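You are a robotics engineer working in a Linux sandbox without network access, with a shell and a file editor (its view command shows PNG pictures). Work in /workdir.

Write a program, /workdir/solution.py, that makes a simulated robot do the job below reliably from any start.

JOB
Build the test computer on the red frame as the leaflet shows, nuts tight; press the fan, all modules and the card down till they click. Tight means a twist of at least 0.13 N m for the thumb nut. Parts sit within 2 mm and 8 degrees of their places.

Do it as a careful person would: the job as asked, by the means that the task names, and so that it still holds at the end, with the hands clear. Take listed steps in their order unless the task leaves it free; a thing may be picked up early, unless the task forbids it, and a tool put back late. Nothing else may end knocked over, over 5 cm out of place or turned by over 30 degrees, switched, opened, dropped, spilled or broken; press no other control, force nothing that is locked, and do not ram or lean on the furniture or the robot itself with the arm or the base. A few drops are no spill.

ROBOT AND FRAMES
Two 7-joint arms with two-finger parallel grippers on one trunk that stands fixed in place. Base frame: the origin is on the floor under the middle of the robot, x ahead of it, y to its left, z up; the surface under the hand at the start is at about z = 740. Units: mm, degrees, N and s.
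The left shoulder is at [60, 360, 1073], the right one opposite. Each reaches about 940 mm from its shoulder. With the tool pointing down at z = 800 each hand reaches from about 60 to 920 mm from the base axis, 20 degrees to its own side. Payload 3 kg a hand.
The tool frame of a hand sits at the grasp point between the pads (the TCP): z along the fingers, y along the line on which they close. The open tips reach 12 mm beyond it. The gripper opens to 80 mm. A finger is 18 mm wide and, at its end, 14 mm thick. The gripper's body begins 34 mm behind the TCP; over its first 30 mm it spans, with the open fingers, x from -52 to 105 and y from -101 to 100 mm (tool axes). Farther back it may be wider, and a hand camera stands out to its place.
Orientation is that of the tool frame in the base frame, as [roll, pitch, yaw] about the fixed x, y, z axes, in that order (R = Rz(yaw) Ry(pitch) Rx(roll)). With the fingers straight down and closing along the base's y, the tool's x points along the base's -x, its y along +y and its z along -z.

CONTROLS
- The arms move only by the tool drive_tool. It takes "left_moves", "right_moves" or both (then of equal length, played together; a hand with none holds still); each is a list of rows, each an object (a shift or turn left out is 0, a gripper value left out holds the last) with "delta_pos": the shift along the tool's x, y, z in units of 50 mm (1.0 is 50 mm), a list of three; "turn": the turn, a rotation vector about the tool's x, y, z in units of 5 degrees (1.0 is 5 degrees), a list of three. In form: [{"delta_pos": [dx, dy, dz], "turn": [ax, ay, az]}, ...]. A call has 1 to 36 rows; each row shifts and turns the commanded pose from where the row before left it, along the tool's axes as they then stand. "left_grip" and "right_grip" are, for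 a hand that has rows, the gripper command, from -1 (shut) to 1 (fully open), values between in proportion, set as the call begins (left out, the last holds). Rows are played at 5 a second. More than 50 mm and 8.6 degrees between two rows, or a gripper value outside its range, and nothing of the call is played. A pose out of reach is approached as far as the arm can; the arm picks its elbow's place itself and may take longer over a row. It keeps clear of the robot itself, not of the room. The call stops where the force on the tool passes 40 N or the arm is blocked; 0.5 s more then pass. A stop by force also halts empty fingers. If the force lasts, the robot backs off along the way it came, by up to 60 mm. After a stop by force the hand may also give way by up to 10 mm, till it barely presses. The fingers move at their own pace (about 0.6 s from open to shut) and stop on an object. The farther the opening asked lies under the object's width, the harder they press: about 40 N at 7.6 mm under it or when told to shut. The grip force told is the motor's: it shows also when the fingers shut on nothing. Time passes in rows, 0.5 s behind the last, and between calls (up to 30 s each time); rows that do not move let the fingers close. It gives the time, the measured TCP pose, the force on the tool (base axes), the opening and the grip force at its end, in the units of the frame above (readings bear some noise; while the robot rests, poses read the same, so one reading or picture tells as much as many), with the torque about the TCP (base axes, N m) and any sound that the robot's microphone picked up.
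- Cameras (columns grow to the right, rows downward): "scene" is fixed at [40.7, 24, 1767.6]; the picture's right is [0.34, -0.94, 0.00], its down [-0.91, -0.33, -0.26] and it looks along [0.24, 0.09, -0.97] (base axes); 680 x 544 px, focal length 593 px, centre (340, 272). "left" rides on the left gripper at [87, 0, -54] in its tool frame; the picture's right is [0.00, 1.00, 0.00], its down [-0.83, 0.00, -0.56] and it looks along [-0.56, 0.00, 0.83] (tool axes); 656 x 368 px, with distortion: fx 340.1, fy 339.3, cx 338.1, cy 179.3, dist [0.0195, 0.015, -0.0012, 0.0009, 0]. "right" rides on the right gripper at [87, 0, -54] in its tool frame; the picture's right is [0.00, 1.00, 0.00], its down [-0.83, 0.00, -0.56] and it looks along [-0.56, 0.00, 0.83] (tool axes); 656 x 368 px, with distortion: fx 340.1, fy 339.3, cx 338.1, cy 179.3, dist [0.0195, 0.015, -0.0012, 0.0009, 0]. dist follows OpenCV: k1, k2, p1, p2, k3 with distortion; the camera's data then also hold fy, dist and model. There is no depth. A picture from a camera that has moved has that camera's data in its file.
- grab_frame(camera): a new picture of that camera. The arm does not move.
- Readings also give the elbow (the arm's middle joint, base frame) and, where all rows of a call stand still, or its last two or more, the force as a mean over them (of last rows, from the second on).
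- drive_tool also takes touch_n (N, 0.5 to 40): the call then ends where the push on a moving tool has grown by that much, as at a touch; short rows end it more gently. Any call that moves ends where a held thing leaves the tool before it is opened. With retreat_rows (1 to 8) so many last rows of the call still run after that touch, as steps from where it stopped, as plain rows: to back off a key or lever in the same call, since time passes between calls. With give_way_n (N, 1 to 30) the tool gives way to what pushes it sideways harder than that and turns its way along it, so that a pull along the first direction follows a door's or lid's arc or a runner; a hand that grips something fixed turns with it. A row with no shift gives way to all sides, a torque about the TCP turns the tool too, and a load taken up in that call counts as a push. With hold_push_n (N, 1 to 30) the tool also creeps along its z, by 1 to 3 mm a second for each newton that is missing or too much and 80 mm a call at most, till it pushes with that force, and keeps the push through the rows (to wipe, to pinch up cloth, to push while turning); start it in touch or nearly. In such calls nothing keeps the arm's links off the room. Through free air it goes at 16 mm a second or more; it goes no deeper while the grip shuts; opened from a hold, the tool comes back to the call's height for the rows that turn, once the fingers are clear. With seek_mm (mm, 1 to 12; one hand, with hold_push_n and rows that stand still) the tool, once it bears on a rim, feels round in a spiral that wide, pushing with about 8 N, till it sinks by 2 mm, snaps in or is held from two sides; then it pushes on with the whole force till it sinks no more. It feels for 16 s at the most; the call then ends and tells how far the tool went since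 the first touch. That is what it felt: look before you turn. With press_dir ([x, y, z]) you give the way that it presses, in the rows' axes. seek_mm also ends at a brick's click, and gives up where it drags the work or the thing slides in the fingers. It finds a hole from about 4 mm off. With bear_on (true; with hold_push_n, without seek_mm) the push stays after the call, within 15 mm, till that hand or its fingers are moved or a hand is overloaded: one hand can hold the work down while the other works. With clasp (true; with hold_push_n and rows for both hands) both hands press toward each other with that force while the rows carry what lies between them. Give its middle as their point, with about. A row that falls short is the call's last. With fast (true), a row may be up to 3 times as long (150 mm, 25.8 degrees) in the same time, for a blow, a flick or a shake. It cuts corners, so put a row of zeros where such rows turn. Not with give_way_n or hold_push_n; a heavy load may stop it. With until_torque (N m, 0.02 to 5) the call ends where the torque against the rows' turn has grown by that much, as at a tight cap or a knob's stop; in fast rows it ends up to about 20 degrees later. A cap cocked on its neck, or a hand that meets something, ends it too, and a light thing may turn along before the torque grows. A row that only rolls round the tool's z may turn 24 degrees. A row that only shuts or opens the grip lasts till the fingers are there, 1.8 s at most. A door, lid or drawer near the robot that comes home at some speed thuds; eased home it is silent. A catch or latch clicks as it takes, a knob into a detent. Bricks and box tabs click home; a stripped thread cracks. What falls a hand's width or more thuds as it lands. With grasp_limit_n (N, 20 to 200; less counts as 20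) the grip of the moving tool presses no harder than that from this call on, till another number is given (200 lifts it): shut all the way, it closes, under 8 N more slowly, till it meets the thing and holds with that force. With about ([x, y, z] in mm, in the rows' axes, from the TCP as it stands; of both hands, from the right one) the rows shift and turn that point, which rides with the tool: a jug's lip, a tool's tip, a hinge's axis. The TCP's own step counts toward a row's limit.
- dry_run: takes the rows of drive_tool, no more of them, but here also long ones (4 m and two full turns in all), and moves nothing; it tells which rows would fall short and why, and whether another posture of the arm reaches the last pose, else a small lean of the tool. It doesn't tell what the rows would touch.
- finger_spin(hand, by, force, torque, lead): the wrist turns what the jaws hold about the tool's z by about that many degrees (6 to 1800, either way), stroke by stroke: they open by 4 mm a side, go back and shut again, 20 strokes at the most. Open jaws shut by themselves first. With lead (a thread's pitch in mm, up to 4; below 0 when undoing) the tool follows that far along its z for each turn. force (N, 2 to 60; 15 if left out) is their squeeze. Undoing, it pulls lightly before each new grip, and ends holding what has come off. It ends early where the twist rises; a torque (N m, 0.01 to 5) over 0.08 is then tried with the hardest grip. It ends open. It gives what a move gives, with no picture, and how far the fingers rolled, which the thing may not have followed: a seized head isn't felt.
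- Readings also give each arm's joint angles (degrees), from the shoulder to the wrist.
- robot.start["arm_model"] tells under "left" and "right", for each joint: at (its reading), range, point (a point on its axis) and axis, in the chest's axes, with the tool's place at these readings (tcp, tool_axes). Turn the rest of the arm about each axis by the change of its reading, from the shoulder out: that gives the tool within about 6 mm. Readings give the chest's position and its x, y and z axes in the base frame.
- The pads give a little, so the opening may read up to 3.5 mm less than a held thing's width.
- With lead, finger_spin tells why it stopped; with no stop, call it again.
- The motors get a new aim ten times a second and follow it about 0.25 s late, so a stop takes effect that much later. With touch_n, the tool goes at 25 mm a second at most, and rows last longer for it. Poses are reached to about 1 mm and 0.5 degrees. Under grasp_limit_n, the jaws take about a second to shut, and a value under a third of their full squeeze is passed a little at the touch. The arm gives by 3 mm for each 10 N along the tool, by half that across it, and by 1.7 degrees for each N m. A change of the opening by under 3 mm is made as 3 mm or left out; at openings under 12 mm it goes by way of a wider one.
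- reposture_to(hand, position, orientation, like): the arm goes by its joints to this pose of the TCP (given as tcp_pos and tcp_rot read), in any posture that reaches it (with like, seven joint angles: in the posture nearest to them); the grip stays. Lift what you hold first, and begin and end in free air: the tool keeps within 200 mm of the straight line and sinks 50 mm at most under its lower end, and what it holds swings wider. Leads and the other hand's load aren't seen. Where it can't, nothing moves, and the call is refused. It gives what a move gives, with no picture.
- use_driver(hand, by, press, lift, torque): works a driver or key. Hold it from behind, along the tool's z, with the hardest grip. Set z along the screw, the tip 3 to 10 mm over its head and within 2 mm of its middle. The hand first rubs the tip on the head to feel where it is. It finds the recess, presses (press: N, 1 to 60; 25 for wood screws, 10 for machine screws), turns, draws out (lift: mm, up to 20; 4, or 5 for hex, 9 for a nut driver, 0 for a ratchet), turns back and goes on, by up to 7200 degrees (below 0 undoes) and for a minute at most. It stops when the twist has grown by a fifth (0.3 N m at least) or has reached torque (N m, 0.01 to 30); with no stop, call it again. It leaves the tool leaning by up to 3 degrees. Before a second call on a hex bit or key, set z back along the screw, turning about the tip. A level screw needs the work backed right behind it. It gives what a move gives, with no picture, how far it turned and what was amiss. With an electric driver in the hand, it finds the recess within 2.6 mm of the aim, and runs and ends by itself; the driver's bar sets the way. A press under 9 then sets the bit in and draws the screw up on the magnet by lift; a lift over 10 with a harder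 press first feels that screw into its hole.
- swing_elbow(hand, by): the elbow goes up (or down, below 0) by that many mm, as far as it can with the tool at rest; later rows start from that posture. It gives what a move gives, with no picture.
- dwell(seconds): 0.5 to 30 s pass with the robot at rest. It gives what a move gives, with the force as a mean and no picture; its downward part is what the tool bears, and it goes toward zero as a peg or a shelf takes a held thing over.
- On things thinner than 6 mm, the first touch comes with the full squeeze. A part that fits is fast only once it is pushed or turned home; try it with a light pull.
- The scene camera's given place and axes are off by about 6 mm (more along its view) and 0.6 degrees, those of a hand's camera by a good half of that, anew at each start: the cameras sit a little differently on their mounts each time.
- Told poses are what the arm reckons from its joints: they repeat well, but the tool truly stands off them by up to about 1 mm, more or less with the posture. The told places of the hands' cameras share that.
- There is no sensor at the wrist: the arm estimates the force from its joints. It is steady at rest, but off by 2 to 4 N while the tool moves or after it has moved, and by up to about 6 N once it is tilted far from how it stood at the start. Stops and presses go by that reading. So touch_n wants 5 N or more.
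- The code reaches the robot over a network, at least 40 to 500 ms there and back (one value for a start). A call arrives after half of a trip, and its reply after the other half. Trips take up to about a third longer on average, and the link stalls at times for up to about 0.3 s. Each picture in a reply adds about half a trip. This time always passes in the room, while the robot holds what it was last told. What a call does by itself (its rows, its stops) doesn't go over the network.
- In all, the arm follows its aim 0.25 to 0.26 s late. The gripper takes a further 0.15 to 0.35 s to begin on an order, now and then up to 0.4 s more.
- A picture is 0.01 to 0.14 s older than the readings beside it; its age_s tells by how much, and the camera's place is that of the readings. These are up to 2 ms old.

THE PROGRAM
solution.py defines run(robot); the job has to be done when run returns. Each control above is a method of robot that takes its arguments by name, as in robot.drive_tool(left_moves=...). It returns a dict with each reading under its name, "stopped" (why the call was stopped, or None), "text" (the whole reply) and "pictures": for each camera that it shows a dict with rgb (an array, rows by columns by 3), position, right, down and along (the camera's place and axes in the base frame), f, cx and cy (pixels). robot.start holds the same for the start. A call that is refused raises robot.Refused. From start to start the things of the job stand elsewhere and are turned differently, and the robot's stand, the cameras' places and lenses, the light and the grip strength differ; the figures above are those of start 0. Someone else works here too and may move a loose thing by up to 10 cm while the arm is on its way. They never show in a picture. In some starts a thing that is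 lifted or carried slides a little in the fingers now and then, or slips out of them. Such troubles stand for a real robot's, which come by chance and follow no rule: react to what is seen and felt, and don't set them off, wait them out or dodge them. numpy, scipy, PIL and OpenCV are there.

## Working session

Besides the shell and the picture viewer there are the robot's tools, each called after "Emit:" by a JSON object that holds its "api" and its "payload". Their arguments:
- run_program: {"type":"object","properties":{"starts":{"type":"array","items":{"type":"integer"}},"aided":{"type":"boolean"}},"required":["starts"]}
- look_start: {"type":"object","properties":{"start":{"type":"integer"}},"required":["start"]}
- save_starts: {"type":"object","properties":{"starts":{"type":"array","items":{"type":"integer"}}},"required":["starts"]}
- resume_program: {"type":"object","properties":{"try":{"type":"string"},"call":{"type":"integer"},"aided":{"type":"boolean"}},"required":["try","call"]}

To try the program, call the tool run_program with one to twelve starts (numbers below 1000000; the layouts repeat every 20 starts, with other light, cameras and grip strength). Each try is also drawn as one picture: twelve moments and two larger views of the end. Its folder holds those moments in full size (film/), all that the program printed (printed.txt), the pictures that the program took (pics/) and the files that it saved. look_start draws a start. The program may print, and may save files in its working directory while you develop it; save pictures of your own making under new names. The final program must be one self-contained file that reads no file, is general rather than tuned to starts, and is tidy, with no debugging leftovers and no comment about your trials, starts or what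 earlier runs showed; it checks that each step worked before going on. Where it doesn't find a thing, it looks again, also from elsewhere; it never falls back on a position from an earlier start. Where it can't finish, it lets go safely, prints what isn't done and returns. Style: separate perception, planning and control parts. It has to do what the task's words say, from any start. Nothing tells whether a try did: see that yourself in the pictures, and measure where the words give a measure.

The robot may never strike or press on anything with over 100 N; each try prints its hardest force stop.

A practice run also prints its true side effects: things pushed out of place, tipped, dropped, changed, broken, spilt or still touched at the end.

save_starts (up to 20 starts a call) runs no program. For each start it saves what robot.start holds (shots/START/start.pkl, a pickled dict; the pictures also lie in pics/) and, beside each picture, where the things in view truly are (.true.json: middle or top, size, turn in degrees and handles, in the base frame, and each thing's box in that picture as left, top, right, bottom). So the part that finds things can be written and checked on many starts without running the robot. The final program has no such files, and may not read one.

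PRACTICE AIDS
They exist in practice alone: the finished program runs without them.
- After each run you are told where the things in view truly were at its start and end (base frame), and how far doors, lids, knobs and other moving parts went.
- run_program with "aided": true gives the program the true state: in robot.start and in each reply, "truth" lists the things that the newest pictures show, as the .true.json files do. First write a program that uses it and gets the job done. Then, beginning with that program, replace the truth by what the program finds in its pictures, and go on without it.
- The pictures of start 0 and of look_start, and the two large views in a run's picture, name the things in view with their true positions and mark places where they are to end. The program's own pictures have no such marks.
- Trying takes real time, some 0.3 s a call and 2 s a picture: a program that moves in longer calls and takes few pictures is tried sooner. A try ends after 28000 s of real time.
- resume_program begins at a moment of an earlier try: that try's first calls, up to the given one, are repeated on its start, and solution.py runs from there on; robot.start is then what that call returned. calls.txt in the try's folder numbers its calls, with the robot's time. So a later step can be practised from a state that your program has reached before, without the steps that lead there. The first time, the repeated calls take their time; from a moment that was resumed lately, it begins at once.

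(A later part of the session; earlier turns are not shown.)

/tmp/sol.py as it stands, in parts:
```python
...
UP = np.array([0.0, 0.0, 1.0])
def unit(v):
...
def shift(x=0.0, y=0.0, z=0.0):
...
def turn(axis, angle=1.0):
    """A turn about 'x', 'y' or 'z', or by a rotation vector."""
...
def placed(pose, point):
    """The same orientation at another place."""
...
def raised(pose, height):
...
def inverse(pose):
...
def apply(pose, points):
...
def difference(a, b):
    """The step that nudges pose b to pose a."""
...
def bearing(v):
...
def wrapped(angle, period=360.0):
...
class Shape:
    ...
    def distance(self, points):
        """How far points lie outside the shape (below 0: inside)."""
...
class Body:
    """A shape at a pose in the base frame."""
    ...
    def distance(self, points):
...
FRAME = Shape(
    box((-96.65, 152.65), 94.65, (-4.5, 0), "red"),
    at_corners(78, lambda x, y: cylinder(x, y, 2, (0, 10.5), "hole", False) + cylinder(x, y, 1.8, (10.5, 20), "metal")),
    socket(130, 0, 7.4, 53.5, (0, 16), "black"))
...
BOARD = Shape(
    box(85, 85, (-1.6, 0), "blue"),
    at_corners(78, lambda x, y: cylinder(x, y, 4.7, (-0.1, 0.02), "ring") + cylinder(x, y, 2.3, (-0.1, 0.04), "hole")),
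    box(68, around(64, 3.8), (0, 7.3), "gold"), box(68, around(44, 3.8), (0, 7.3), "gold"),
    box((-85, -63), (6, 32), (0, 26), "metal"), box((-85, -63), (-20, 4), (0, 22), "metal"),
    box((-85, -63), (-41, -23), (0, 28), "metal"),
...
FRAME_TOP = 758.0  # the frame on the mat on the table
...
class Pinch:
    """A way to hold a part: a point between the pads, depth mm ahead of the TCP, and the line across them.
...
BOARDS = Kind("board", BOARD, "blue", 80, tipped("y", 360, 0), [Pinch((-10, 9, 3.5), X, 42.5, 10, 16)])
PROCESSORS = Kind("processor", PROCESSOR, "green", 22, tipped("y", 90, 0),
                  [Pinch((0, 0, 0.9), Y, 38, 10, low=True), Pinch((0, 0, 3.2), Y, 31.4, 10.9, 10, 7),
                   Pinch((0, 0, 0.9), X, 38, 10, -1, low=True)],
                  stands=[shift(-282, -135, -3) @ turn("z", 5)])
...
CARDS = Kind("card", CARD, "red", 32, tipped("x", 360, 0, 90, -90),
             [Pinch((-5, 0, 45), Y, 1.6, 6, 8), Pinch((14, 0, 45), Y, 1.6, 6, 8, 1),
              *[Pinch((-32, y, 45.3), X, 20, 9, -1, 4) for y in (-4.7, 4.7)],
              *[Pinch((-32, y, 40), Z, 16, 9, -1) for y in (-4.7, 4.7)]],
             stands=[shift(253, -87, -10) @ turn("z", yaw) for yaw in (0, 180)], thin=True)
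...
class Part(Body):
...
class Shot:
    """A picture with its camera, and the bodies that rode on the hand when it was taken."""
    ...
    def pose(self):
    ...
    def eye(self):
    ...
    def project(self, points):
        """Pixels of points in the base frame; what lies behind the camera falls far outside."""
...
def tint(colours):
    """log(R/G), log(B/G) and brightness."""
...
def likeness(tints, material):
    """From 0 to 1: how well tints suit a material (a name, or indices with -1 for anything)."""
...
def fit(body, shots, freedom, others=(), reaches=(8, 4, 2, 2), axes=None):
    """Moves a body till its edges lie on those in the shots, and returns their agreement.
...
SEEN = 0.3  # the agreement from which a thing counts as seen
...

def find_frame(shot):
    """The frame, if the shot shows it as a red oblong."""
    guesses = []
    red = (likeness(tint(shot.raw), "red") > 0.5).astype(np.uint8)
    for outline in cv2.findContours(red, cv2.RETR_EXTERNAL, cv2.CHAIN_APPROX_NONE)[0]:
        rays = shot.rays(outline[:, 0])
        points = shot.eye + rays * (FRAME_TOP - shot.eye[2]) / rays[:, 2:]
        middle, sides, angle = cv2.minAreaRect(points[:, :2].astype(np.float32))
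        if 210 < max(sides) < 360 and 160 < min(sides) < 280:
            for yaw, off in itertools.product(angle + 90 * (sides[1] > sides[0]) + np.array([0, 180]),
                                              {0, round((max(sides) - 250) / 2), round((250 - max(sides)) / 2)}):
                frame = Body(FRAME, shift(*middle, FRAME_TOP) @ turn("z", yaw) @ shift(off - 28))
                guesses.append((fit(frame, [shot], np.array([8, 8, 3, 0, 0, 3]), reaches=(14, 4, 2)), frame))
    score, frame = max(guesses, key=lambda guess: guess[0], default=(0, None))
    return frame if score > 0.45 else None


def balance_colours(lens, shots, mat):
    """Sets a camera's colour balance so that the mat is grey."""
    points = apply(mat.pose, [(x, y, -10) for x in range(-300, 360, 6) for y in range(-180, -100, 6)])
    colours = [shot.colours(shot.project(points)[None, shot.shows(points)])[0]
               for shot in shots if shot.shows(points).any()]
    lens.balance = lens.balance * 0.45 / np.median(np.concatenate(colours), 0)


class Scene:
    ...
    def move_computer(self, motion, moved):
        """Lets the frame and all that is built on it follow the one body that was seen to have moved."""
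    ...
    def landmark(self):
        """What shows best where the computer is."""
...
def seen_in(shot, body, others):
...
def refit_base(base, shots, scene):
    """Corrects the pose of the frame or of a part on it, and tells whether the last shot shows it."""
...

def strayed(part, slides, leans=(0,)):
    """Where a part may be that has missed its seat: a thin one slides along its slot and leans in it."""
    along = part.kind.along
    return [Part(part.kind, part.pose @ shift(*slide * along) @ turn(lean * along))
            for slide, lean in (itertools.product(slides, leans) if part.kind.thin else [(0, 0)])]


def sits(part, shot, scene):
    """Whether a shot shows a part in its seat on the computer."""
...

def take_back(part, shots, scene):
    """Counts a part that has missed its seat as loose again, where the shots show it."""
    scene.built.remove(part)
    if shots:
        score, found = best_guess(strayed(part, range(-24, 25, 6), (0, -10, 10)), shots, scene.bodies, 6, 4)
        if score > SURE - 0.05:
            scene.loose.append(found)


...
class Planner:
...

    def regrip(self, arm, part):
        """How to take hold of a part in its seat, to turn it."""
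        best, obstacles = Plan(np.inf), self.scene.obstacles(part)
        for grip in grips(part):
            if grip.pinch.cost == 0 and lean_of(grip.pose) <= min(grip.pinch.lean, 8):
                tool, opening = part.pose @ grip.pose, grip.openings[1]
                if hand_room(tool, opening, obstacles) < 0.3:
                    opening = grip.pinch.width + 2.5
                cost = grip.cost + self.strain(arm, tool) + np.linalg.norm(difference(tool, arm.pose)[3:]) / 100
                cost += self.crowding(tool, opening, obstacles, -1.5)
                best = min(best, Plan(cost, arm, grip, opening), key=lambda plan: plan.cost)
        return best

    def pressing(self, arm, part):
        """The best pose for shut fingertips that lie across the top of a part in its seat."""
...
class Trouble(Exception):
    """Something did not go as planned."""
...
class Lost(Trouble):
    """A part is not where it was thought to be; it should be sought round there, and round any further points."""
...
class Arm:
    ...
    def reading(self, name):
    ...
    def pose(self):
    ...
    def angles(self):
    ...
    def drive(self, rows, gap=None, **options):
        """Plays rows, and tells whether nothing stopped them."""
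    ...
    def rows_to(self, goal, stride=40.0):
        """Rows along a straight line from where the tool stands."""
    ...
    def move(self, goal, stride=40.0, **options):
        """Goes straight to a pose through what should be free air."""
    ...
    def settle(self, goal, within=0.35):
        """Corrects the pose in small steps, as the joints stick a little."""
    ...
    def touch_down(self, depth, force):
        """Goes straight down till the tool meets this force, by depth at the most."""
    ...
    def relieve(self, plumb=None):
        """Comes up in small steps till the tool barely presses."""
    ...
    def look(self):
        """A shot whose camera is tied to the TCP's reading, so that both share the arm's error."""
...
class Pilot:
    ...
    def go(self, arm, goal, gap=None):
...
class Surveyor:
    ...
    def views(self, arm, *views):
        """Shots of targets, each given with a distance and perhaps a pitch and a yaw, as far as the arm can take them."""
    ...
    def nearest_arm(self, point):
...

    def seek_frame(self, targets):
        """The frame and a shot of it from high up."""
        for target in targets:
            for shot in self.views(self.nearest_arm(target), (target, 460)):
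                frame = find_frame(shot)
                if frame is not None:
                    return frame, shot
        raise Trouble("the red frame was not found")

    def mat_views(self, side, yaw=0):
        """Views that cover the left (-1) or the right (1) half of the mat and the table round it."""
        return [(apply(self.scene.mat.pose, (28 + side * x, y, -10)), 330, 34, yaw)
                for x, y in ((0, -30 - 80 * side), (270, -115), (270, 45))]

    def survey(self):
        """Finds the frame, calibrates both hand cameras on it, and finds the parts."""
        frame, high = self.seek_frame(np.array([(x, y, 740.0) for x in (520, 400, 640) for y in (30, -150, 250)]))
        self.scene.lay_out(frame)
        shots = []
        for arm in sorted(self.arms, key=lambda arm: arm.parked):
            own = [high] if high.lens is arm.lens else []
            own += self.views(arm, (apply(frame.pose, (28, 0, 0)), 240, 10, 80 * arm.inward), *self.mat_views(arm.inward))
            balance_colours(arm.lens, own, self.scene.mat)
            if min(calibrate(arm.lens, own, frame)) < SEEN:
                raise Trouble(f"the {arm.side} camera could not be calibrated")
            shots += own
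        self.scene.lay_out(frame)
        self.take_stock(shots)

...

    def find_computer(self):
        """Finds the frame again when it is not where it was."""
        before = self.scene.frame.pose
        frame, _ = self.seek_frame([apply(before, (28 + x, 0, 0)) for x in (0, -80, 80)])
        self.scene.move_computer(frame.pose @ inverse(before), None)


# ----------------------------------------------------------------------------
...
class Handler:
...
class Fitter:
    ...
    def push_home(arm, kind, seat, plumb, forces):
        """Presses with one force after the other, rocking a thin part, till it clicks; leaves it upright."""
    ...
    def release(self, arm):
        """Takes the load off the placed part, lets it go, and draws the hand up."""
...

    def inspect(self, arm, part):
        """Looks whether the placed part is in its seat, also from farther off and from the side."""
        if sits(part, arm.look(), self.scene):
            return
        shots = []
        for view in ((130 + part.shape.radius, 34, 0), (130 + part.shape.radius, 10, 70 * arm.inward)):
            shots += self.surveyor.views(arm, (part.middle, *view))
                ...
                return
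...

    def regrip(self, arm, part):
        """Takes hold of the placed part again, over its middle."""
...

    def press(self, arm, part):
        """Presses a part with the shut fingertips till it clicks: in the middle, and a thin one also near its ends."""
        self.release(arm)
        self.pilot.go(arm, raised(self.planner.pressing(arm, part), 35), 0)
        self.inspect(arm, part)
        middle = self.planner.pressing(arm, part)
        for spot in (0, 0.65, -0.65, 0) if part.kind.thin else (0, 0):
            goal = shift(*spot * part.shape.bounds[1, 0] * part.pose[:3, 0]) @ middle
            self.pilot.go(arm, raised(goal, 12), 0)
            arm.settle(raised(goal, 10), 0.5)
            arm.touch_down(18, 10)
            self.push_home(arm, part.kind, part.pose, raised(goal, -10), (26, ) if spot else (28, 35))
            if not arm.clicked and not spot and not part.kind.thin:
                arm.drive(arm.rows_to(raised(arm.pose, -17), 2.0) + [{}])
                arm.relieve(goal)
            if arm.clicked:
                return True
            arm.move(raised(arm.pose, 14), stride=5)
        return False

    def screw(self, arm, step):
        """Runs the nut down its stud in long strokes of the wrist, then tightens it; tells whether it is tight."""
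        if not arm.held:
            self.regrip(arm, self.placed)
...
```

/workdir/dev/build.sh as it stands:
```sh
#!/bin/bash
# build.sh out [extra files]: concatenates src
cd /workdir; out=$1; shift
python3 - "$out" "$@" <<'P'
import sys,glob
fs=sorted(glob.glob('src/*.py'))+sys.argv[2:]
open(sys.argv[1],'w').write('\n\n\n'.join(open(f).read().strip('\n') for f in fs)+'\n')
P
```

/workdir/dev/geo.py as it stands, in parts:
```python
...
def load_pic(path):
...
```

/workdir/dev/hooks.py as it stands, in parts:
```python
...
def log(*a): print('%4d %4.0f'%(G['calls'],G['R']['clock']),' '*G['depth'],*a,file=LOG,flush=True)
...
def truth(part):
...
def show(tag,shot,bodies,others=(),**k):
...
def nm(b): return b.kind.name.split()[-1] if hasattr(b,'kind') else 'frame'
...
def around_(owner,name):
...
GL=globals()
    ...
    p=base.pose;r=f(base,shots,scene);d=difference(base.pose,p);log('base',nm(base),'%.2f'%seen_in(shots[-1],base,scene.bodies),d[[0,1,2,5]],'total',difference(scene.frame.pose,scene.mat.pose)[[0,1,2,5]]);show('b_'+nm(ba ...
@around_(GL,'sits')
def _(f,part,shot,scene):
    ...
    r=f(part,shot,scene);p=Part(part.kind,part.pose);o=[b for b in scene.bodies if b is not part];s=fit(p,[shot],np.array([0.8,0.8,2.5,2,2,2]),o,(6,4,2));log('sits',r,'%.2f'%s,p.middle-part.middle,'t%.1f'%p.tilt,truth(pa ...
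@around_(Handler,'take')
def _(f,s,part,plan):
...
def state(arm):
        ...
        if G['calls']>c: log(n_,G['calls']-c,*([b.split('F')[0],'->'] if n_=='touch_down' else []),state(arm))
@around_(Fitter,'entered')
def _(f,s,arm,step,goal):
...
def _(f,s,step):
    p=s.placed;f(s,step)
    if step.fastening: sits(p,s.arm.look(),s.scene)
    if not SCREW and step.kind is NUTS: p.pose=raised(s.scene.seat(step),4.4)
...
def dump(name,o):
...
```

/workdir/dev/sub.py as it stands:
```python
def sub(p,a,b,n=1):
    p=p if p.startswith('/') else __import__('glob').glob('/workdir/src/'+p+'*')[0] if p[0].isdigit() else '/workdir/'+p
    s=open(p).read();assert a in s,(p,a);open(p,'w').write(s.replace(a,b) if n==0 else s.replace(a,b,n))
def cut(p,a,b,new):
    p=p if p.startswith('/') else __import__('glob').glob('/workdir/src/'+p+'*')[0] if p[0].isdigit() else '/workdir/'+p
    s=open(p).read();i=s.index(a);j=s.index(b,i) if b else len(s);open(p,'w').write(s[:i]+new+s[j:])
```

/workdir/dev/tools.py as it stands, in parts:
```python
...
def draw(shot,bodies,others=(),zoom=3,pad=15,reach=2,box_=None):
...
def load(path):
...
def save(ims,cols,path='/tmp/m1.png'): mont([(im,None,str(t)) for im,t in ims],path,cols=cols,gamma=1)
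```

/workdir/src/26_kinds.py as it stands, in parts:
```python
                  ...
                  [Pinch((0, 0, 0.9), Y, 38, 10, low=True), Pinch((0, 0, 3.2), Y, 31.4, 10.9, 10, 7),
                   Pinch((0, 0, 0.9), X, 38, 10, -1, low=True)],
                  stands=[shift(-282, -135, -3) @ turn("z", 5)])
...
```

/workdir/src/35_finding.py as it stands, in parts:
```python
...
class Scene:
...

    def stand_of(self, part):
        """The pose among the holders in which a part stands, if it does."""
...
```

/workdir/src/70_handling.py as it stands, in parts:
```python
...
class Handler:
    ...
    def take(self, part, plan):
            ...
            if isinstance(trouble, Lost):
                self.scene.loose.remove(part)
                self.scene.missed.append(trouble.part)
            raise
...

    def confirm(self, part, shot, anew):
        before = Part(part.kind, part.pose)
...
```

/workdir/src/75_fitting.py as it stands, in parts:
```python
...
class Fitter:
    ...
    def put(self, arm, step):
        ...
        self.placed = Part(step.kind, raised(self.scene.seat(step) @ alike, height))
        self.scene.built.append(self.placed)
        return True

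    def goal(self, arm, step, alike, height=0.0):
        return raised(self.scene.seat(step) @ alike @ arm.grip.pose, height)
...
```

```bash
cd /workdir; cat > dev/e.py <<'E'
from sub import *
cut('38','def strayed(part','def take_back','''def strayed(part, slides, leans=(0,), tips=(0,)):
    """Where a part may be that is not home: a thin one slides along its slot, leans across it and tips along it."""
    along = part.kind.along
    return [Part(part.kind, part.pose @ shift(*slide * along) @ turn(lean * along + tip * np.cross(Z, along)))
            for slide, lean, tip in (itertools.product(slides, leans, tips) if part.kind.thin else [(0, 0, 0)])]


def seated(part, shot, scene, tips=()):
    """The part as a shot shows it, if that is in its seat on the computer, where it may have tipped by these angles."""
    found = refit_base(scene.frame if part.kind is BOARDS else scene.landmark, [shot], scene)
    across = abs(unit(apply(inverse(part.pose), shot.eye)) @ part.kind.along) < 0.4
    guesses = strayed(part, (0, 4, -4, 9, -9, 15, -15) if across else (0,)) + strayed(part, (0,), tips=tips)
    others = [body for body in scene.bodies if body is not part]
    scores = [fit(guess, [shot], np.array([0.8, 0.8, 2.5, 2, 2, 2]), others, (6, 4, 2)) - 0.03 * (i > 0)
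              for i, guess in enumerate(guesses)]
    seen = guesses[int(np.argmax(scores))]
    off = (seen.pose - part.pose)[:3, 3]
    if (found and max(scores) > SEEN - 0.05 and np.linalg.norm(off[:2]) < 1.8 + len(tips) / 2 and -3.5 < off[2] < 2
            and seen.tilt < part.tilt + 7 + max(tips, default=0)):
        return seen
    return None


''')
cut('75','    def inspect(self','    def regrip(self','''    def inspect(self, arm, part, tips=()):
        """Looks whether the placed part is in its seat, also from farther off and from the side; returns it as seen."""
        seen, shots = seated(part, arm.look(), self.scene, tips), []
        for view in ((130 + part.shape.radius, 34, 0), (130 + part.shape.radius, 10, 70 * arm.inward)):
            if seen is None:
                shots += self.surveyor.views(arm, (part.middle, *view))
                seen = seated(part, shots[-1], self.scene, tips) if shots else None
        if seen is None:
            take_back(part, shots, self.scene)
            self.placed = None
            raise Lost("does not sit in its seat", part)
        return seen

''')
cut('75','    def press(self','    def screw(self','''    def press(self, arm, part):
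        """Presses a part with the shut fingertips till it clicks: in the middle, and a thin one also near its ends."""
        self.release(arm)
        self.pilot.go(arm, raised(self.planner.pressing(arm, part), 35), 0)
        seen = self.inspect(arm, part, (8, -8) if part.kind is CARDS else ())
        middle, along = self.planner.pressing(arm, part), part.pose[:3, 0]
        tipped_by = seen.pose[:3, 2] @ along * part.shape.bounds[1, 2] * (seen.tilt > 4)
        for spot in (0, 0.65, -0.65, 0) if part.kind.thin else (0, 0):
            goal = shift(*spot * part.shape.bounds[1, 0] * along) @ middle
            over, tipped_by = shift(*tipped_by * along) @ goal, 0
            self.pilot.go(arm, raised(over, 13), 0)
            arm.settle(raised(over, 11), 0.5)
            arm.touch_down(19, 10)
            self.push_home(arm, part.kind, part.pose, raised(goal, -10), (26,) if spot else (28, 35))
            if not arm.clicked and not part.kind.thin:
                arm.drive(arm.rows_to(raised(arm.pose, -17), 2.0) + [{}])
                arm.relieve(goal)
            if arm.clicked:
                return True
            arm.move(raised(arm.pose, 14), stride=5)
        return False

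''')
cut('35','def find_frame(shot):','def balance_colours','''def oblongs(shot, colour, height):
    """The oblongs round a colour's patches, taken to lie at a height: middle, sides, and the yaw of the first side."""
    mask = cv2.morphologyEx((likeness(tint(shot.raw), colour) > 0.5).astype(np.uint8), cv2.MORPH_CLOSE,
                            np.ones((9, 9) if colour == "blue" else (1, 1), np.uint8))
    for outline in cv2.findContours(mask, cv2.RETR_EXTERNAL, cv2.CHAIN_APPROX_NONE)[0]:
        rays = shot.rays(outline[:, 0])
        yield cv2.minAreaRect((shot.eye + rays * (height - shot.eye[2]) / rays[:, 2:])[:, :2].astype(np.float32))


def find_frame(shot):
    """The frame, if the shot shows it as a red oblong."""
    guesses = []
    for middle, sides, angle in oblongs(shot, "red", FRAME_TOP):
        if 210 < max(sides) < 360 and 160 < min(sides) < 280:
            for yaw, off in itertools.product(angle + 90 * (sides[1] > sides[0]) + np.array([0, 180]),
                                              {0, round((max(sides) - 250) / 2), round((250 - max(sides)) / 2)}):
                frame = Body(FRAME, shift(*middle, FRAME_TOP) @ turn("z", yaw) @ shift(off - 28))
                guesses.append((fit(frame, [shot], np.array([8, 8, 3, 0, 0, 3]), reaches=(14, 4, 2)), frame))
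    score, frame = max(guesses, key=lambda guess: guess[0], default=(0, None))
    return frame if score > 0.45 else None


def find_board(shot, before):
    """The board on the frame, which hides most of that, if the shot shows it as a blue square or near where it was."""
    poses, height, yaw = [before.pose], before.pose[2, 3], bearing(before.pose[:3, 0])
    poses += [placed(turn("z", wrapped(angle - yaw, 90)) @ before.pose, (*middle, height))
              for middle, sides, angle in oblongs(shot, "blue", height) if 120 < min(sides) and max(sides) < 230]
    boards = [Body(BOARD, pose) for pose in poses]
    scores = [fit(board, [shot], np.array([10, 10, 0.3, 0, 0, 3]), reaches=(16, 6, 3, 2)) for board in boards]
    return boards[int(np.argmax(scores))] if max(scores) > SEEN else None


''')
cut('65','    def seek_frame(self','    def mat_views','''    def seek(self, finder, targets):
        """What a finder makes out from high up over one of the targets, and the shot of it."""
        for target in targets:
            for shot in self.views(self.nearest_arm(target), (target, 460)):
                found = finder(shot)
                if found is not None:
                    return found, shot
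        raise Trouble("the red frame was not found")

''')
sub('65','''        frame, high = self.seek_frame(np.array([(x, y, 740.0) for x in (520, 400, 640) for y in (30, -150, 250)]))
''','''        targets = np.array([(x, y, 740.0) for x in (520, 400, 640) for y in (30, -150, 250)])
        frame, high = self.seek(find_frame, targets)
''')
cut('65','    def find_computer(self',None,'''    def find_computer(self):
        """Finds the frame again when it is not where it was."""
        before = self.scene.landmark
        finder = find_frame if before is self.scene.frame else lambda shot: find_board(shot, before)
        found, _ = self.seek(finder, [apply(before.pose, (x, y, 0)) for x, y in ((20, 0), (-60, -50), (100, -50))])
        self.scene.move_computer(found.pose @ inverse(before.pose), None)
''')
cut('dev/hooks.py',"@around_(GL,'sits')","@around_(Handler,'take')","""@around_(GL,'seated')
def _(f,part,shot,scene,tips=()):
    if DUMP: dump('seat%04d'%G['calls'],(part,shot,scene))
    r=f(part,shot,scene,tips);p=Part(part.kind,(r or part).pose);o=[b for b in scene.bodies if b is not part];s=fit(p,[shot],np.array([0.8,0.8,2.5,2,2,2]),o,(6,4,2));log('sits',r is not None,'%.2f'%s,p.middle-part.middle,'t%.1f'%p.tilt,truth(part));show('s_'+nm(p),shot,[p],o);return r
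""")
sub('dev/hooks.py',"sits(p,s.arm.look(),s.scene)","seated(p,s.arm.look(),s.scene)")
sub('dev/hooks.py',"""@around_(Fitter,'entered')""","""@around_(Fitter,'push_home')
def _(f,arm,kind,seat,plumb,forces):
    c=G['calls'];f(arm,kind,seat,plumb,forces);log('PUSH',kind.name[:4],'grip' if arm.held else 'tips',forces,'clicked' if arm.clicked else 'no',G['calls']-c,state(arm))
@around_(Fitter,'entered')""")
E
dev/py dev/e.py; grep -n "sits(\|seek_frame" src/* dev/hooks.py; cat > dev/dbg.py <<'E'
from tools import *
import re
ims=[]
for run,st in (('036_start200','state09'),('036_start200','state16'),('036_start206','state16')):
    _,c,sc,A,_=load(run+'/'+st)
    for f in sorted(glob.glob(f'/workdir/runs/{run}/pics/*.png'),key=lambda f:int(f.split('/')[-1].split('_')[0])):
        n=int(f.split('/')[-1].split('_')[0])
        if not c<n<c+200 or 'scene' in f: continue
        s=Shot(load_pic(f),A[0 if 'right' in f else 1][0])
        if s.eye[2]<1130 or np.linalg.norm(s.project(sc.landmark.middle[None])[0]-(328,184))>150: continue
        b=find_board(s,sc.landmark)
        print(run,n,[np.round(o[1]) for o in oblongs(s,'blue',772) if min(o[1])>50],None if b is None else (difference(b.pose,sc.landmark.pose),seen_in(s,b,[])))
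        ims.append((draw(s,[b] if b else [],zoom=(400,300)),n))
save(ims[:12],4)
E
dev/py dev/dbg.py
```

```text
036_start200 405 [array([151., 165.])] (array([ 0.16,  0.26,  0.47, -0.  , -0.  , -0.31]), np.float64(0.6792467367803475))
036_start200 407 [array([151., 165.])] (array([-0.06,  0.36,  0.54, -0.  , -0.  , -0.34]), np.float64(0.7042781249092648))
036_start200 409 [array([148., 165.])] (array([ 0.14, -0.39,  0.59,  0.  , -0.  , -0.32]), np.float64(0.6415789385461005))
036_start200 430 [array([165., 150.])] (array([ 0.  , -0.  ,  0.4 , -0.  , -0.  , -0.27]), np.float64(0.711206330879605))
036_start200 432 [array([152., 165.])] (array([ 0.13,  0.17,  0.52, -0.  , -0.  , -0.3 ]), np.float64(0.7166775070637592))
036_start200 434 [array([149., 165.])] (array([-0.23, -0.21,  0.54,  0.  , -0.  , -0.32]), np.float64(0.6380190467657924))
036_start200 916 [array([54., 65.]), array([157., 393.])] None
036_start200 918 [array([ 65., 129.]), array([158., 205.])] None
036_start200 920 [array([ 57., 223.]), array([166., 143.])] None
036_start200 921 [array([ 59., 224.]), array([145., 158.])] None
036_start200 928 [array([165., 166.])] (array([-5.47,  1.6 ,  0.1 , -0.  , -0.  ,  8.55]), np.float64(0.44009139745604775))
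036_start200 930 [array([149., 166.])] (array([-5.68,  1.4 ,  0.04, -0.  , -0.  ,  8.4 ]), np.float64(0.4815126320497023))
036_start200 932 [array([148., 166.])] (array([-5.29,  1.77,  0.22,  0.  , -0.  ,  8.52]), np.float64(0.4483191498724121))
036_start200 933 [array([148., 166.])] (array([-5.18,  1.71,  0.17,  0.  , -0.  ,  8.52]), np.float64(0.4466184236514063))
036_start200 940 [array([165., 165.])] (array([-5.71,  1.61,  0.16, -0.  , -0.  ,  8.44]), np.float64(0.43809210775923424))
036_start200 942 [array([149., 166.])] (array([-5.02,  1.45,  0.17, -0.  , -0.  ,  8.56]), np.float64(0.4722991801936135))
036_start200 944 [array([148., 166.])] (array([-5.56,  1.55,  0.24,  0.  , -0.  ,  8.54]), np.float64(0.44446095535829333))
036_start200 945 [array([148., 165.])] (array([-5.37,  1.28,  0.27,  0.  , -0.  ,  8.52]), np.float64(0.4430070661136645))
036_start200 952 [array([165., 166.])] (array([-5.78,  1.73,  0.35, -0.  , -0.  ,  8.5 ]), np.float64(0.4428771896962331))
036_start200 954 [array([150., 166.])] (array([-5.38,  1.21,  0.15, -0.  , -0.  ,  8.53]), np.float64(0.47609147135879437))
036_start200 956 [array([147., 166.])] (array([-5.4 ,  0.85, -0.04, -0.  , -0.  ,  8.4 ]), np.float64(0.4421661793484813))
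036_start200 957 [array([146., 167.])] (array([-5.01,  1.35,  0.35,  0.  , -0.  ,  8.48]), np.float64(0.4441671055849613))
036_start200 964 [array([165., 166.])] (array([-5.98,  1.64,  0.21, -0.  , -0.  ,  8.43]), np.float64(0.44059319164933436))
036_start200 966 [array([150., 166.])] (array([-5.79,  1.27,  0.18, -0.  , -0.  ,  8.48]), np.float64(0.48548964649596404))
036_start200 968 [array([149., 166.])] (array([-5.37,  1.77,  0.19,  0.  , -0.  ,  8.51]), np.float64(0.4458423628501109))
036_start200 969 [array([148., 166.])] (array([-5.32,  1.77,  0.27,  0.  , -0.  ,  8.54]), np.float64(0.445072466757486))
036_start200 976 [array([165., 166.])] (array([-5.53,  1.58, -0.01, -0.  , -0.  ,  8.48]), np.float64(0.4360197524702619))
036_start200 978 [array([150., 166.])] (array([-5.65,  1.37,  0.03, -0.  , -0.  ,  8.39]), np.float64(0.48396227018359633))
036_start200 980 [array([148., 165.])] (array([-4.89,  1.49,  0.22,  0.  , -0.  ,  8.55]), np.float64(0.44628942240053937))
036_start200 981 [array([148., 166.])] (array([-5.48,  1.54,  0.21,  0.  , -0.  ,  8.48]), np.float64(0.44229026592691695))
036_start206 915 [array([164., 165.])] (array([-15.57,   0.88,  -0.12,  -0.  ,  -0.  ,   1.52]), np.float64(0.5774124236297443))
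036_start206 939 [array([164., 165.])] (array([-20.83,   0.59,  -0.06,  -0.  ,  -0.  ,   2.26]), np.float64(0.589110960003178))
036_start206 941 [array([151., 164.])] (array([-20.42,   0.77,  -0.16,  -0.  ,  -0.  ,   2.3 ]), np.float64(0.5996240191183614))
036_start206 944 [array([149., 166.])] (array([-20.56,   0.58,   0.2 ,   0.  ,  -0.  ,   2.28]), np.float64(0.5165131138949166))
```

```bash
cd /workdir; cat > dev/e.py <<'E'
from sub import *
sub('26','''                   Pinch((0, 0, 0.9), X, 38, 10, -1, low=True)],''','''                   Pinch((0, 0, 0.9), X, 38, 10, -1, low=True),
                   *[Pinch(off * along + 0.9 * Z, across, 38, 10, -1, 3, low=True)
                     for along, across in ((X, Y), (Y, X)) for off in (14, -14)]],''')
sub('35','''    def stand_of(self''','''    def caught_in(self, board):
        """The loose parts that stick in the edge of the board, and so go where that goes."""
        return [part for part in self.loose if part is not board and board.distance(part.cloud).min() < -0.5]

    def stand_of(self''')
sub('75','''        self.scene.built.append(self.placed)
''','''        self.scene.built.append(self.placed)
        for part in self.scene.caught_in(Part(BOARDS, arm.home)) if step.kind is BOARDS else ():
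            part.pose, part.shots = self.placed.pose @ inverse(arm.home) @ part.pose, []
''')
sub('70','''        self.scene.loose.remove(part)
        arm.move(raised(arm.pose, 22)''','''        caught = part in self.scene.caught_in(self.scene.landmark) and self.scene.landmark is not self.scene.frame
        self.scene.loose.remove(part)
        if caught:
            self.draw_out(arm, self.scene.landmark)
        arm.move(raised(arm.pose, 22)''')
sub('70','''    def confirm(self''','''    def draw_out(self, arm, board):
        pass

    def confirm(self''')
E
dev/py dev/e.py; cat > dev/x_out.py <<'E'
def draw_out(s,arm,board):
    away=-board.pose[:3,0]
    def tr(tag):
        arm.look();log(tag,arm.pose[:3,3],arm.reading('force'),arm.reading('ft_torque'),'gap %.1f'%arm.gap,[(t['centre'],t['yaw'],t['tilt']) for t in G['R']['truth'] if t['name'] in ('processor','blue main board')])
    tr('start')
    for i in range(8):
        arm.drive([{"delta_pos":(2.5/50*away@arm.pose[:3,:3]).tolist()},{},{}]);tr('pull')
    for a in (1,-2,2,-2,1):
        arm.drive([{"turn":[0,0,a*1.5]},{},{}]);tr('yaw')
    for a in (1,-2,1):
        arm.drive([{"turn":(a*1.5*board.pose[:3,1]@arm.pose[:3,:3]).tolist()},{},{}]);tr('pitch')
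    for i in range(4):
        arm.drive([{"delta_pos":(2.5/50*UP@arm.pose[:3,:3]).tolist()},{},{}]);tr('up')
    raise SystemExit
Handler.draw_out=draw_out
@around_(Builder,'do')
def _(f,s,step):
    if step.kind is PROCESSORS and not s.scene.caught_in(s.scene.landmark): return
    return f(s,step)
E
dev/mk SCREW=0 SKIP=5,6,7,8,10,11,12,15,17 EXTRA=dev/x_out.py
```

```text
(no output)
```

Emit:
{"api": "run_program", "payload": {"starts": [205,203,206,200], "aided": true}}

```text
start 205: the program ran to its end; ended at 1169 s after 454 calls; force stops 0; side effects: none; picture: runs/041_start205/film.png
truly, at the start (base frame, mm): nylon spacer middle [399.0, 122.0, 754.0], turned -44.0 degrees; nylon spacer middle [338.0, 243.0, 754.0], turned 6.0 degrees; nylon spacer middle [353.0, 191.0, 754.0], turned -54.0 degrees; nylon spacer middle [339.0, -88.0, 754.0], turned 141.0 degrees; blue main board middle [483.0, 388.0, 772.0], turned -14.0 degrees; processor middle [391.0, 410.0, 758.0], turned -85.0 degrees; alloy heat sink middle [325.0, 81.0, 762.0], turned 28.0 degrees; test drive middle [566.0, -182.0, 783.0], turned -90.0 degrees; clock cell middle [516.0, -225.0, 758.0], turned 0.0 degrees; thumb nut middle [352.0, -212.0, 755.0], turned 94.0 degrees; thumb nut middle [398.0, -26.0, 755.0], turned 109.0 degrees; thumb nut middle [486.0, -161.0, 755.0], turned 164.0 degrees; thumb nut middle [323.0, -245.0, 749.0], turned -94.0 degrees; cooler fan middle [406.0, -214.0, 755.0], turned 97.0 degrees; green memory module middle [561.0, -80.0, 764.0], turned 0.0 degrees; green memory module middle [561.0, -126.0, 764.0], turned 0.0 degrees
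truly, at the end (base frame, mm): nylon spacer middle [625.0, 194.0, 764.0], turned -46.0 degrees; nylon spacer middle [470.0, 216.0, 764.0], turned -14.0 degrees; nylon spacer middle [603.0, 39.0, 764.0], turned -64.0 degrees; nylon spacer middle [448.0, 62.0, 764.0], turned -163.0 degrees; blue main board middle [322.0, 271.0, 763.0], turned -167.0 degrees; processor middle [416.0, 293.0, 751.0], turned 120.0 degrees; alloy heat sink middle [324.0, 81.0, 762.0], turned 28.0 degrees; test drive middle [566.0, -182.0, 783.0], turned -90.0 degrees; clock cell middle [516.0, -225.0, 758.0], turned 0.0 degrees; thumb nut middle [352.0, -212.0, 755.0], turned 94.0 degrees; thumb nut middle [398.0, -26.0, 755.0], turned 109.0 degrees; thumb nut middle [486.0, -161.0, 755.0], turned 164.0 degrees; thumb nut middle [323.0, -245.0, 749.0], turned -94.0 degrees; cooler fan middle [406.0, -214.0, 755.0], turned 97.0 degrees; green memory module middle [561.0, -80.0, 764.0], turned 0.0 degrees; green memory module middle [561.0, -126.0, 764.0], turned 0.0 degrees
Stopped: the processor could not be come near. Not put in: processor, clock cell, heat sink, fan, memory module, memory module, drive, card, power module.

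start 203: the program ran to its end; ended at 660 s after 335 calls; force stops 0; side effects: none; picture: runs/041_start203/film.png
truly, at the start (base frame, mm): nylon spacer middle [220.0, 68.0, 746.0], turned 138.0 degrees; nylon spacer middle [221.0, 123.0, 746.0], turned 34.0 degrees; nylon spacer middle [306.0, -51.0, 754.0], turned -63.0 degrees; nylon spacer middle [300.0, 284.0, 754.0], turned -137.0 degrees; blue main board middle [410.0, 450.0, 766.0], turned 31.0 degrees; processor middle [291.0, 410.0, 757.0], turned -85.0 degrees; alloy heat sink middle [231.0, 320.0, 763.0], turned -177.0 degrees; test drive middle [466.0, -182.0, 783.0], turned -90.0 degrees; clock cell middle [416.0, -225.0, 758.0], turned 0.0 degrees; thumb nut middle [335.0, 280.0, 755.0], turned 51.0 degrees; thumb nut middle [221.0, -253.0, 747.0], turned 47.0 degrees; thumb nut middle [293.0, 215.0, 755.0], turned 44.0 degrees; cooler fan middle [342.0, -230.0, 755.0], turned -105.0 degrees; green memory module middle [461.0, -80.0, 764.0], turned 0.0 degrees; green memory module middle [461.0, -126.0, 764.0], turned 0.0 degrees; power module middle [273.0, -138.0, 768.0], turned -90.0 degrees
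truly, at the end (base frame, mm): nylon spacer middle [504.0, 206.0, 764.0], turned 152.0 degrees; nylon spacer middle [348.0, 206.0, 764.0], turned 45.0 degrees; blue main board middle [426.0, 128.0, 785.0], turned -90.0 degrees; processor middle [291.0, 410.0, 757.0], turned -85.0 degrees; alloy heat sink middle [230.0, 320.0, 763.0], turned -177.0 degrees; test drive middle [466.0, -182.0, 783.0], turned -90.0 degrees; clock cell middle [416.0, -225.0, 758.0], turned 0.0 degrees; thumb nut middle [335.0, 280.0, 755.0], turned 51.0 degrees; thumb nut middle [221.0, -253.0, 747.0], turned 47.0 degrees; thumb nut middle [293.0, 215.0, 755.0], turned 44.0 degrees; thumb nut middle [426.0, -262.0, 747.0], turned 70.0 degrees; cooler fan middle [342.0, -230.0, 755.0], turned -105.0 degrees; green memory module middle [470.0, 128.0, 789.0], turned -90.0 degrees; green memory module middle [490.0, 128.0, 789.0], turned -90.0 degrees; power module middle [273.0, -138.0, 768.0], turned -90.0 degrees; network card middle [353.0, 144.0, 800.0], turned -90.0 degrees

start 206: the program ran to its end; ended at 591 s after 363 calls; force stops 0; side effects: none; picture: runs/041_start206/film.png
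truly, at the start (base frame, mm): nylon spacer middle [422.0, 153.0, 754.0], turned 45.0 degrees; nylon spacer middle [450.0, 383.0, 746.0], turned -5.0 degrees; nylon spacer middle [322.0, 216.0, 746.0], turned -70.0 degrees; nylon spacer middle [401.0, -111.0, 754.0], turned 40.0 degrees; blue main board middle [549.0, 252.0, 770.0], turned -90.0 degrees; processor middle [391.0, 310.0, 757.0], turned -85.0 degrees; alloy heat sink middle [355.0, 85.0, 763.0], turned 25.0 degrees; test drive middle [566.0, -282.0, 783.0], turned -90.0 degrees; clock cell middle [516.0, -325.0, 758.0], turned 0.0 degrees; thumb nut middle [322.0, -294.0, 749.0], turned -103.0 degrees; thumb nut middle [323.0, -48.0, 747.0], turned -51.0 degrees; thumb nut middle [381.0, 168.0, 755.0], turned 143.0 degrees; thumb nut middle [352.0, -135.0, 755.0], turned -147.0 degrees; cooler fan middle [637.0, -345.0, 757.0], turned -5.0 degrees; green memory module middle [561.0, -180.0, 764.0], turned 0.0 degrees; green memory module middle [561.0, -226.0, 764.0], turned 0.0 degrees
truly, at the end (base frame, mm): nylon spacer middle [446.0, 104.0, 764.0], turned -69.0 degrees; blue main board middle [524.0, 27.0, 785.0], turned -90.0 degrees; processor middle [391.0, 310.0, 757.0], turned -85.0 degrees; alloy heat sink middle [355.0, 85.0, 763.0], turned 25.0 degrees; test drive middle [566.0, -282.0, 783.0], turned -90.0 degrees; clock cell middle [516.0, -326.0, 758.0], turned 0.0 degrees; thumb nut middle [322.0, -294.0, 749.0], turned -103.0 degrees; thumb nut middle [323.0, -48.0, 747.0], turned -51.0 degrees; thumb nut middle [381.0, 168.0, 755.0], turned 143.0 degrees; thumb nut middle [352.0, -135.0, 755.0], turned -147.0 degrees; cooler fan middle [637.0, -346.0, 757.0], turned -5.0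 degrees; green memory module middle [568.0, 27.0, 789.0], turned -90.0 degrees; green memory module middle [588.0, 27.0, 788.0], turned -90.0 degrees; power module middle [373.0, -238.0, 768.0], turned -90.0 degrees; network card middle [452.0, 41.0, 799.0], turned -89.0 degrees; yellow duster middle [535.0, -564.0, 762.0], its own corners [[588.0, -509.0, 741.0], [633.0, -594.0, 743.0], [503.0, -532.0, 792.0], [483.0, -489.0, 741.0]], 20% lying open

start 200: the program ran to its end; ended at 1021 s after 607 calls; force stops 3, the hardest at 48 N; side effects: rig card is still touched; picture: runs/041_start200/film.png
truly, at the start (base frame, mm): nylon spacer middle [277.0, 190.0, 754.0], turned -158.0 degrees; nylon spacer middle [220.0, 426.0, 746.0], turned -26.0 degrees; nylon spacer middle [230.0, 196.0, 746.0], turned 102.0 degrees; nylon spacer middle [331.0, 3.0, 754.0], turned 88.0 degrees; blue main board middle [443.0, 469.0, 772.0], turned 82.0 degrees; processor middle [291.0, 460.0, 757.0], turned -85.0 degrees; alloy heat sink middle [281.0, 353.0, 763.0], turned -19.0 degrees; test drive middle [466.0, -132.0, 783.0], turned -90.0 degrees; clock cell middle [416.0, -175.0, 758.0], turned 0.0 degrees; thumb nut middle [243.0, 474.0, 755.0], turned 38.0 degrees; thumb nut middle [242.0, -154.0, 755.0], turned 40.0 degrees; thumb nut middle [305.0, 79.0, 755.0], turned 171.0 degrees; thumb nut middle [225.0, -4.0, 747.0], turned -32.0 degrees; cooler fan middle [351.0, -208.0, 754.0], turned 4.0 degrees; green memory module middle [461.0, -30.0, 764.0], turned 0.0 degrees; green memory module middle [461.0, -76.0, 764.0], turned 0.0 degrees
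truly, at the end (base frame, mm): nylon spacer middle [501.0, 266.0, 764.0], turned -160.0 degrees; nylon spacer middle [497.0, 110.0, 764.0], turned -26.0 degrees; nylon spacer middle [340.0, 115.0, 764.0], turned 98.0 degrees; nylon spacer middle [345.0, 271.0, 764.0], turned 98.0 degrees; blue main board middle [411.0, -96.0, 823.0], turned -92.0 degrees; processor middle [291.0, 461.0, 757.0], turned -85.0 degrees; alloy heat sink middle [281.0, 354.0, 763.0], turned -19.0 degrees; test drive middle [467.0, -132.0, 783.0], turned -90.0 degrees; clock cell middle [416.0, -174.0, 758.0], turned 0.0 degrees; thumb nut middle [243.0, 475.0, 755.0], turned 38.0 degrees; thumb nut middle [242.0, -153.0, 755.0], turned 40.0 degrees; thumb nut middle [305.0, 80.0, 755.0], turned 171.0 degrees; thumb nut middle [225.0, -4.0, 747.0], turned -32.0 degrees; cooler fan middle [351.0, -207.0, 754.0], turned 4.0 degrees; green memory module middle [452.0, -93.0, 839.0], turned -92.0 degrees; green memory module middle [472.0, -92.0, 844.0], turned -92.0 degrees
Stopped: the red frame was not found. Not put in: card, power module.
The left hand is not clear: the left hand was stopped on its way.
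```

```bash
cd /workdir; for s in 203 206 200; do echo "== $s"; awk '/=== step 13/{p=1} p' runs/041_start$s/log.txt | grep -E "=== step|PUSH|snap|TROUBLE|sits|stopped" | sed -E 's/^ *([0-9]+) +[0-9]+ +/\1 /' | cut -c1-150 | head -48; done
```

```text
== 203
140 === step 13 memory module real 396
175 PUSH memo grip (20,) no 11 left 1.8 (-0.3 0.4|0.1 -0.0 0.17) F[0.3 2.8 1.4] gap 4.6
182 sits True 0.74 [0.1 0.3 0.8] t1.9 TRUE[-0.7  0.2  0. ] t2 y-90.0
202 ! drive_tool ['heard: snap']
210 PUSH memo tips (28, 35) clicked 24 [ 0.4  0.4 -1.7  0.1  0.1  0. ] F[-0.5 -0.7  2.8] gap 0.0
213 sits True 0.80 [ 0.1 -0.3 -0.3] t1.5 TRUE[-0.3  0.2 -0.1] t0 y-90.0
213 === step 14 memory module real 785
248 PUSH memo grip (20,) no 10 left 1.0 (-0.6 -0.1|0.1 0.1 0.02) F[ 1.7 -1.1  2.5] gap 4.6
255 sits True 0.74 [ 0.4 -0.2  0.4] t2.1 TRUE[-0.3 -0.3  1. ] t2 y-90.0
273 ! drive_tool ['heard: snap']
281 PUSH memo tips (28, 35) clicked 23 [-0.9  1.3 -0.5  0.1  0.3 -0. ] F[ 1.6 -1.9  2.9] gap 0.0
284 sits True 0.77 [ 0.2 -0.2 -0.6] t0.1 TRUE[-0.2 -0.2  0.1] t0 y-90.0
284 === step 16 card real 1165
323 ! drive_tool ['heard: snap']
329 PUSH card grip (20, 27, 34) clicked 6 left 1.7 (-0.1 0.2|-0.1 0.1 0.18) F[-0.2 -1.9  2.9] gap 0.6
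333 sits True 0.58 [-0.1  0.1  1.6] t1.1 
== 206
150 === step 13 memory module real 338
190 PUSH memo grip (20,) no 20 left 1.7 (-0.5 -0.4|-0.2 0.2 0.13) F[ 1.  -0.4  4.9] gap 4.8
197 sits True 0.77 [-0.2 -0.   1.5] t2.1 TRUE[ 0.5 -0.4  2.2] t2 y-90.0
207 ! drive_tool ['heard: snap']
217 PUSH memo tips (28, 35) clicked 17 [-0.5 -2.8 -1.7 -0.1  0.3  0.1] F[-1.   2.4  3.7] gap 0.0
220 sits True 0.82 [-0.3 -0.   0. ] t1.9 TRUE[ 0.9 -0.3  0.9] t0 y-90.0
220 === step 14 memory module real 620
258 PUSH memo grip (20,) no 18 left 2.3 (-0.4 -0.4|0.0 0.1 -0.25) F[2.5 4.1 5.5] gap 4.8
265 sits True 0.75 [ 0.3 -0.   0.7] t2.2 TRUE[ 0.2 -0.5  1.6] t2 y-90.0
276 ! drive_tool ['heard: snap']
285 PUSH memo tips (28, 35) clicked 16 [-0.4 -2.3 -2.4 -0.2  0.  -0.1] F[0.7 3.7 5.6] gap 0.0
288 sits True 0.81 [ 0.4 -0.2 -0.8] t0.1 TRUE[0.1 0.1 0.9] t0 y-90.0
288 === step 16 card real 901
351 ! drive_tool ['heard: snap']
357 PUSH card grip (20, 27, 34) clicked 28 left -1.5 (-0.8 0.7|0.2 0.4 0.13) F[0.6 1.3 3.2] gap 0.8
361 sits True 0.58 [ 0.1 -0.2  0.6] t0.4 
== 200
232 === step 13 memory module real 830
263 ! drive_tool ['heard: snap']
269 PUSH memo grip (20,) clicked 18 left 0.4 (-0.5 0.0|0.0 0.4 0.02) F[ 0.1 -1.   3. ] gap 4.8
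273 sits True 0.59 [ 0.3 -0.2  1.4] t0.9 TRUE[ 0.3 -0.6  1.7] t1 y-90.0
273 === step 14 memory module real 979
338 PUSH memo grip (20,) no 18 left 1.5 (-0.3 0.1|0.0 0.4 0.05) F[2.  1.  1.2] gap 4.8
345 sits True 0.67 [-0.5 -0.3  0.3] t3.5 TRUE[-0.2 -0.7  1.1] t2 y-90.0
364 ! drive_tool ['heard: snap']
372 PUSH memo tips (28, 35) clicked 24 [-0.6  2.2 -1.2  0.1  0.3  0.2] F[-0.6 -2.7  2.5] gap 0.0
375 sits True 0.65 [ 0.1 -0.1 -0.6] t1.9 TRUE[ 0.1 -0.7  0.7] t0 y-90.0
375 === step 16 card real 1453
446 ! drive_tool ['stopped in row 8 (right hand): the force on the tool passed its limit at 41 N (the readings are from after the stop); the commande'
460 ! drive_tool ['stopped in row 17 (right hand): the force on the tool passed its limit at 42 N (the readings are from after the stop); the command'
478 PUSH card grip (20, 27, 34) no 61 left -0.7 (-0.4 -0.1|-0.3 0.2 -0.11) F[ 1.1 -8.9  2.6] gap 0.7
485 sits False 0.34 [-0.8 -1.1  1.8] t2.7 
489 sits False 0.75 [ 0.2 -2.3  3.5] t3.6 
491 sits False 0.50 [ 0.3 -0.3  3.1] t1.2 
491 TROUBLE Lost the card does not sit in its seat
533 TROUBLE Refusal drive_tool was refused: row 1 steps farther than a row can; nothing moved
536 TROUBLE Astray the computer is not where it was
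544 TROUBLE in recovery the red frame was not found
548 TROUBLE Astray the computer is not where it was
556 TROUBLE in recovery the red frame was not found
560 TROUBLE Astray the computer is not where it was
568 TROUBLE in recovery the red frame was not found
572 TROUBLE Astray the computer is not where it was
580 TROUBLE in recovery the red frame was not found
584 TROUBLE Astray the computer is not where it was
592 TROUBLE in recovery the red frame was not found
596 TROUBLE Astray the computer is not where it was
604 TROUBLE in recovery the red frame was not found
607 ! drive_tool ['stopped in row 2 (left hand): the force on the tool passed its limit at 48 N (the readings are from after the stop); the commanded'
```

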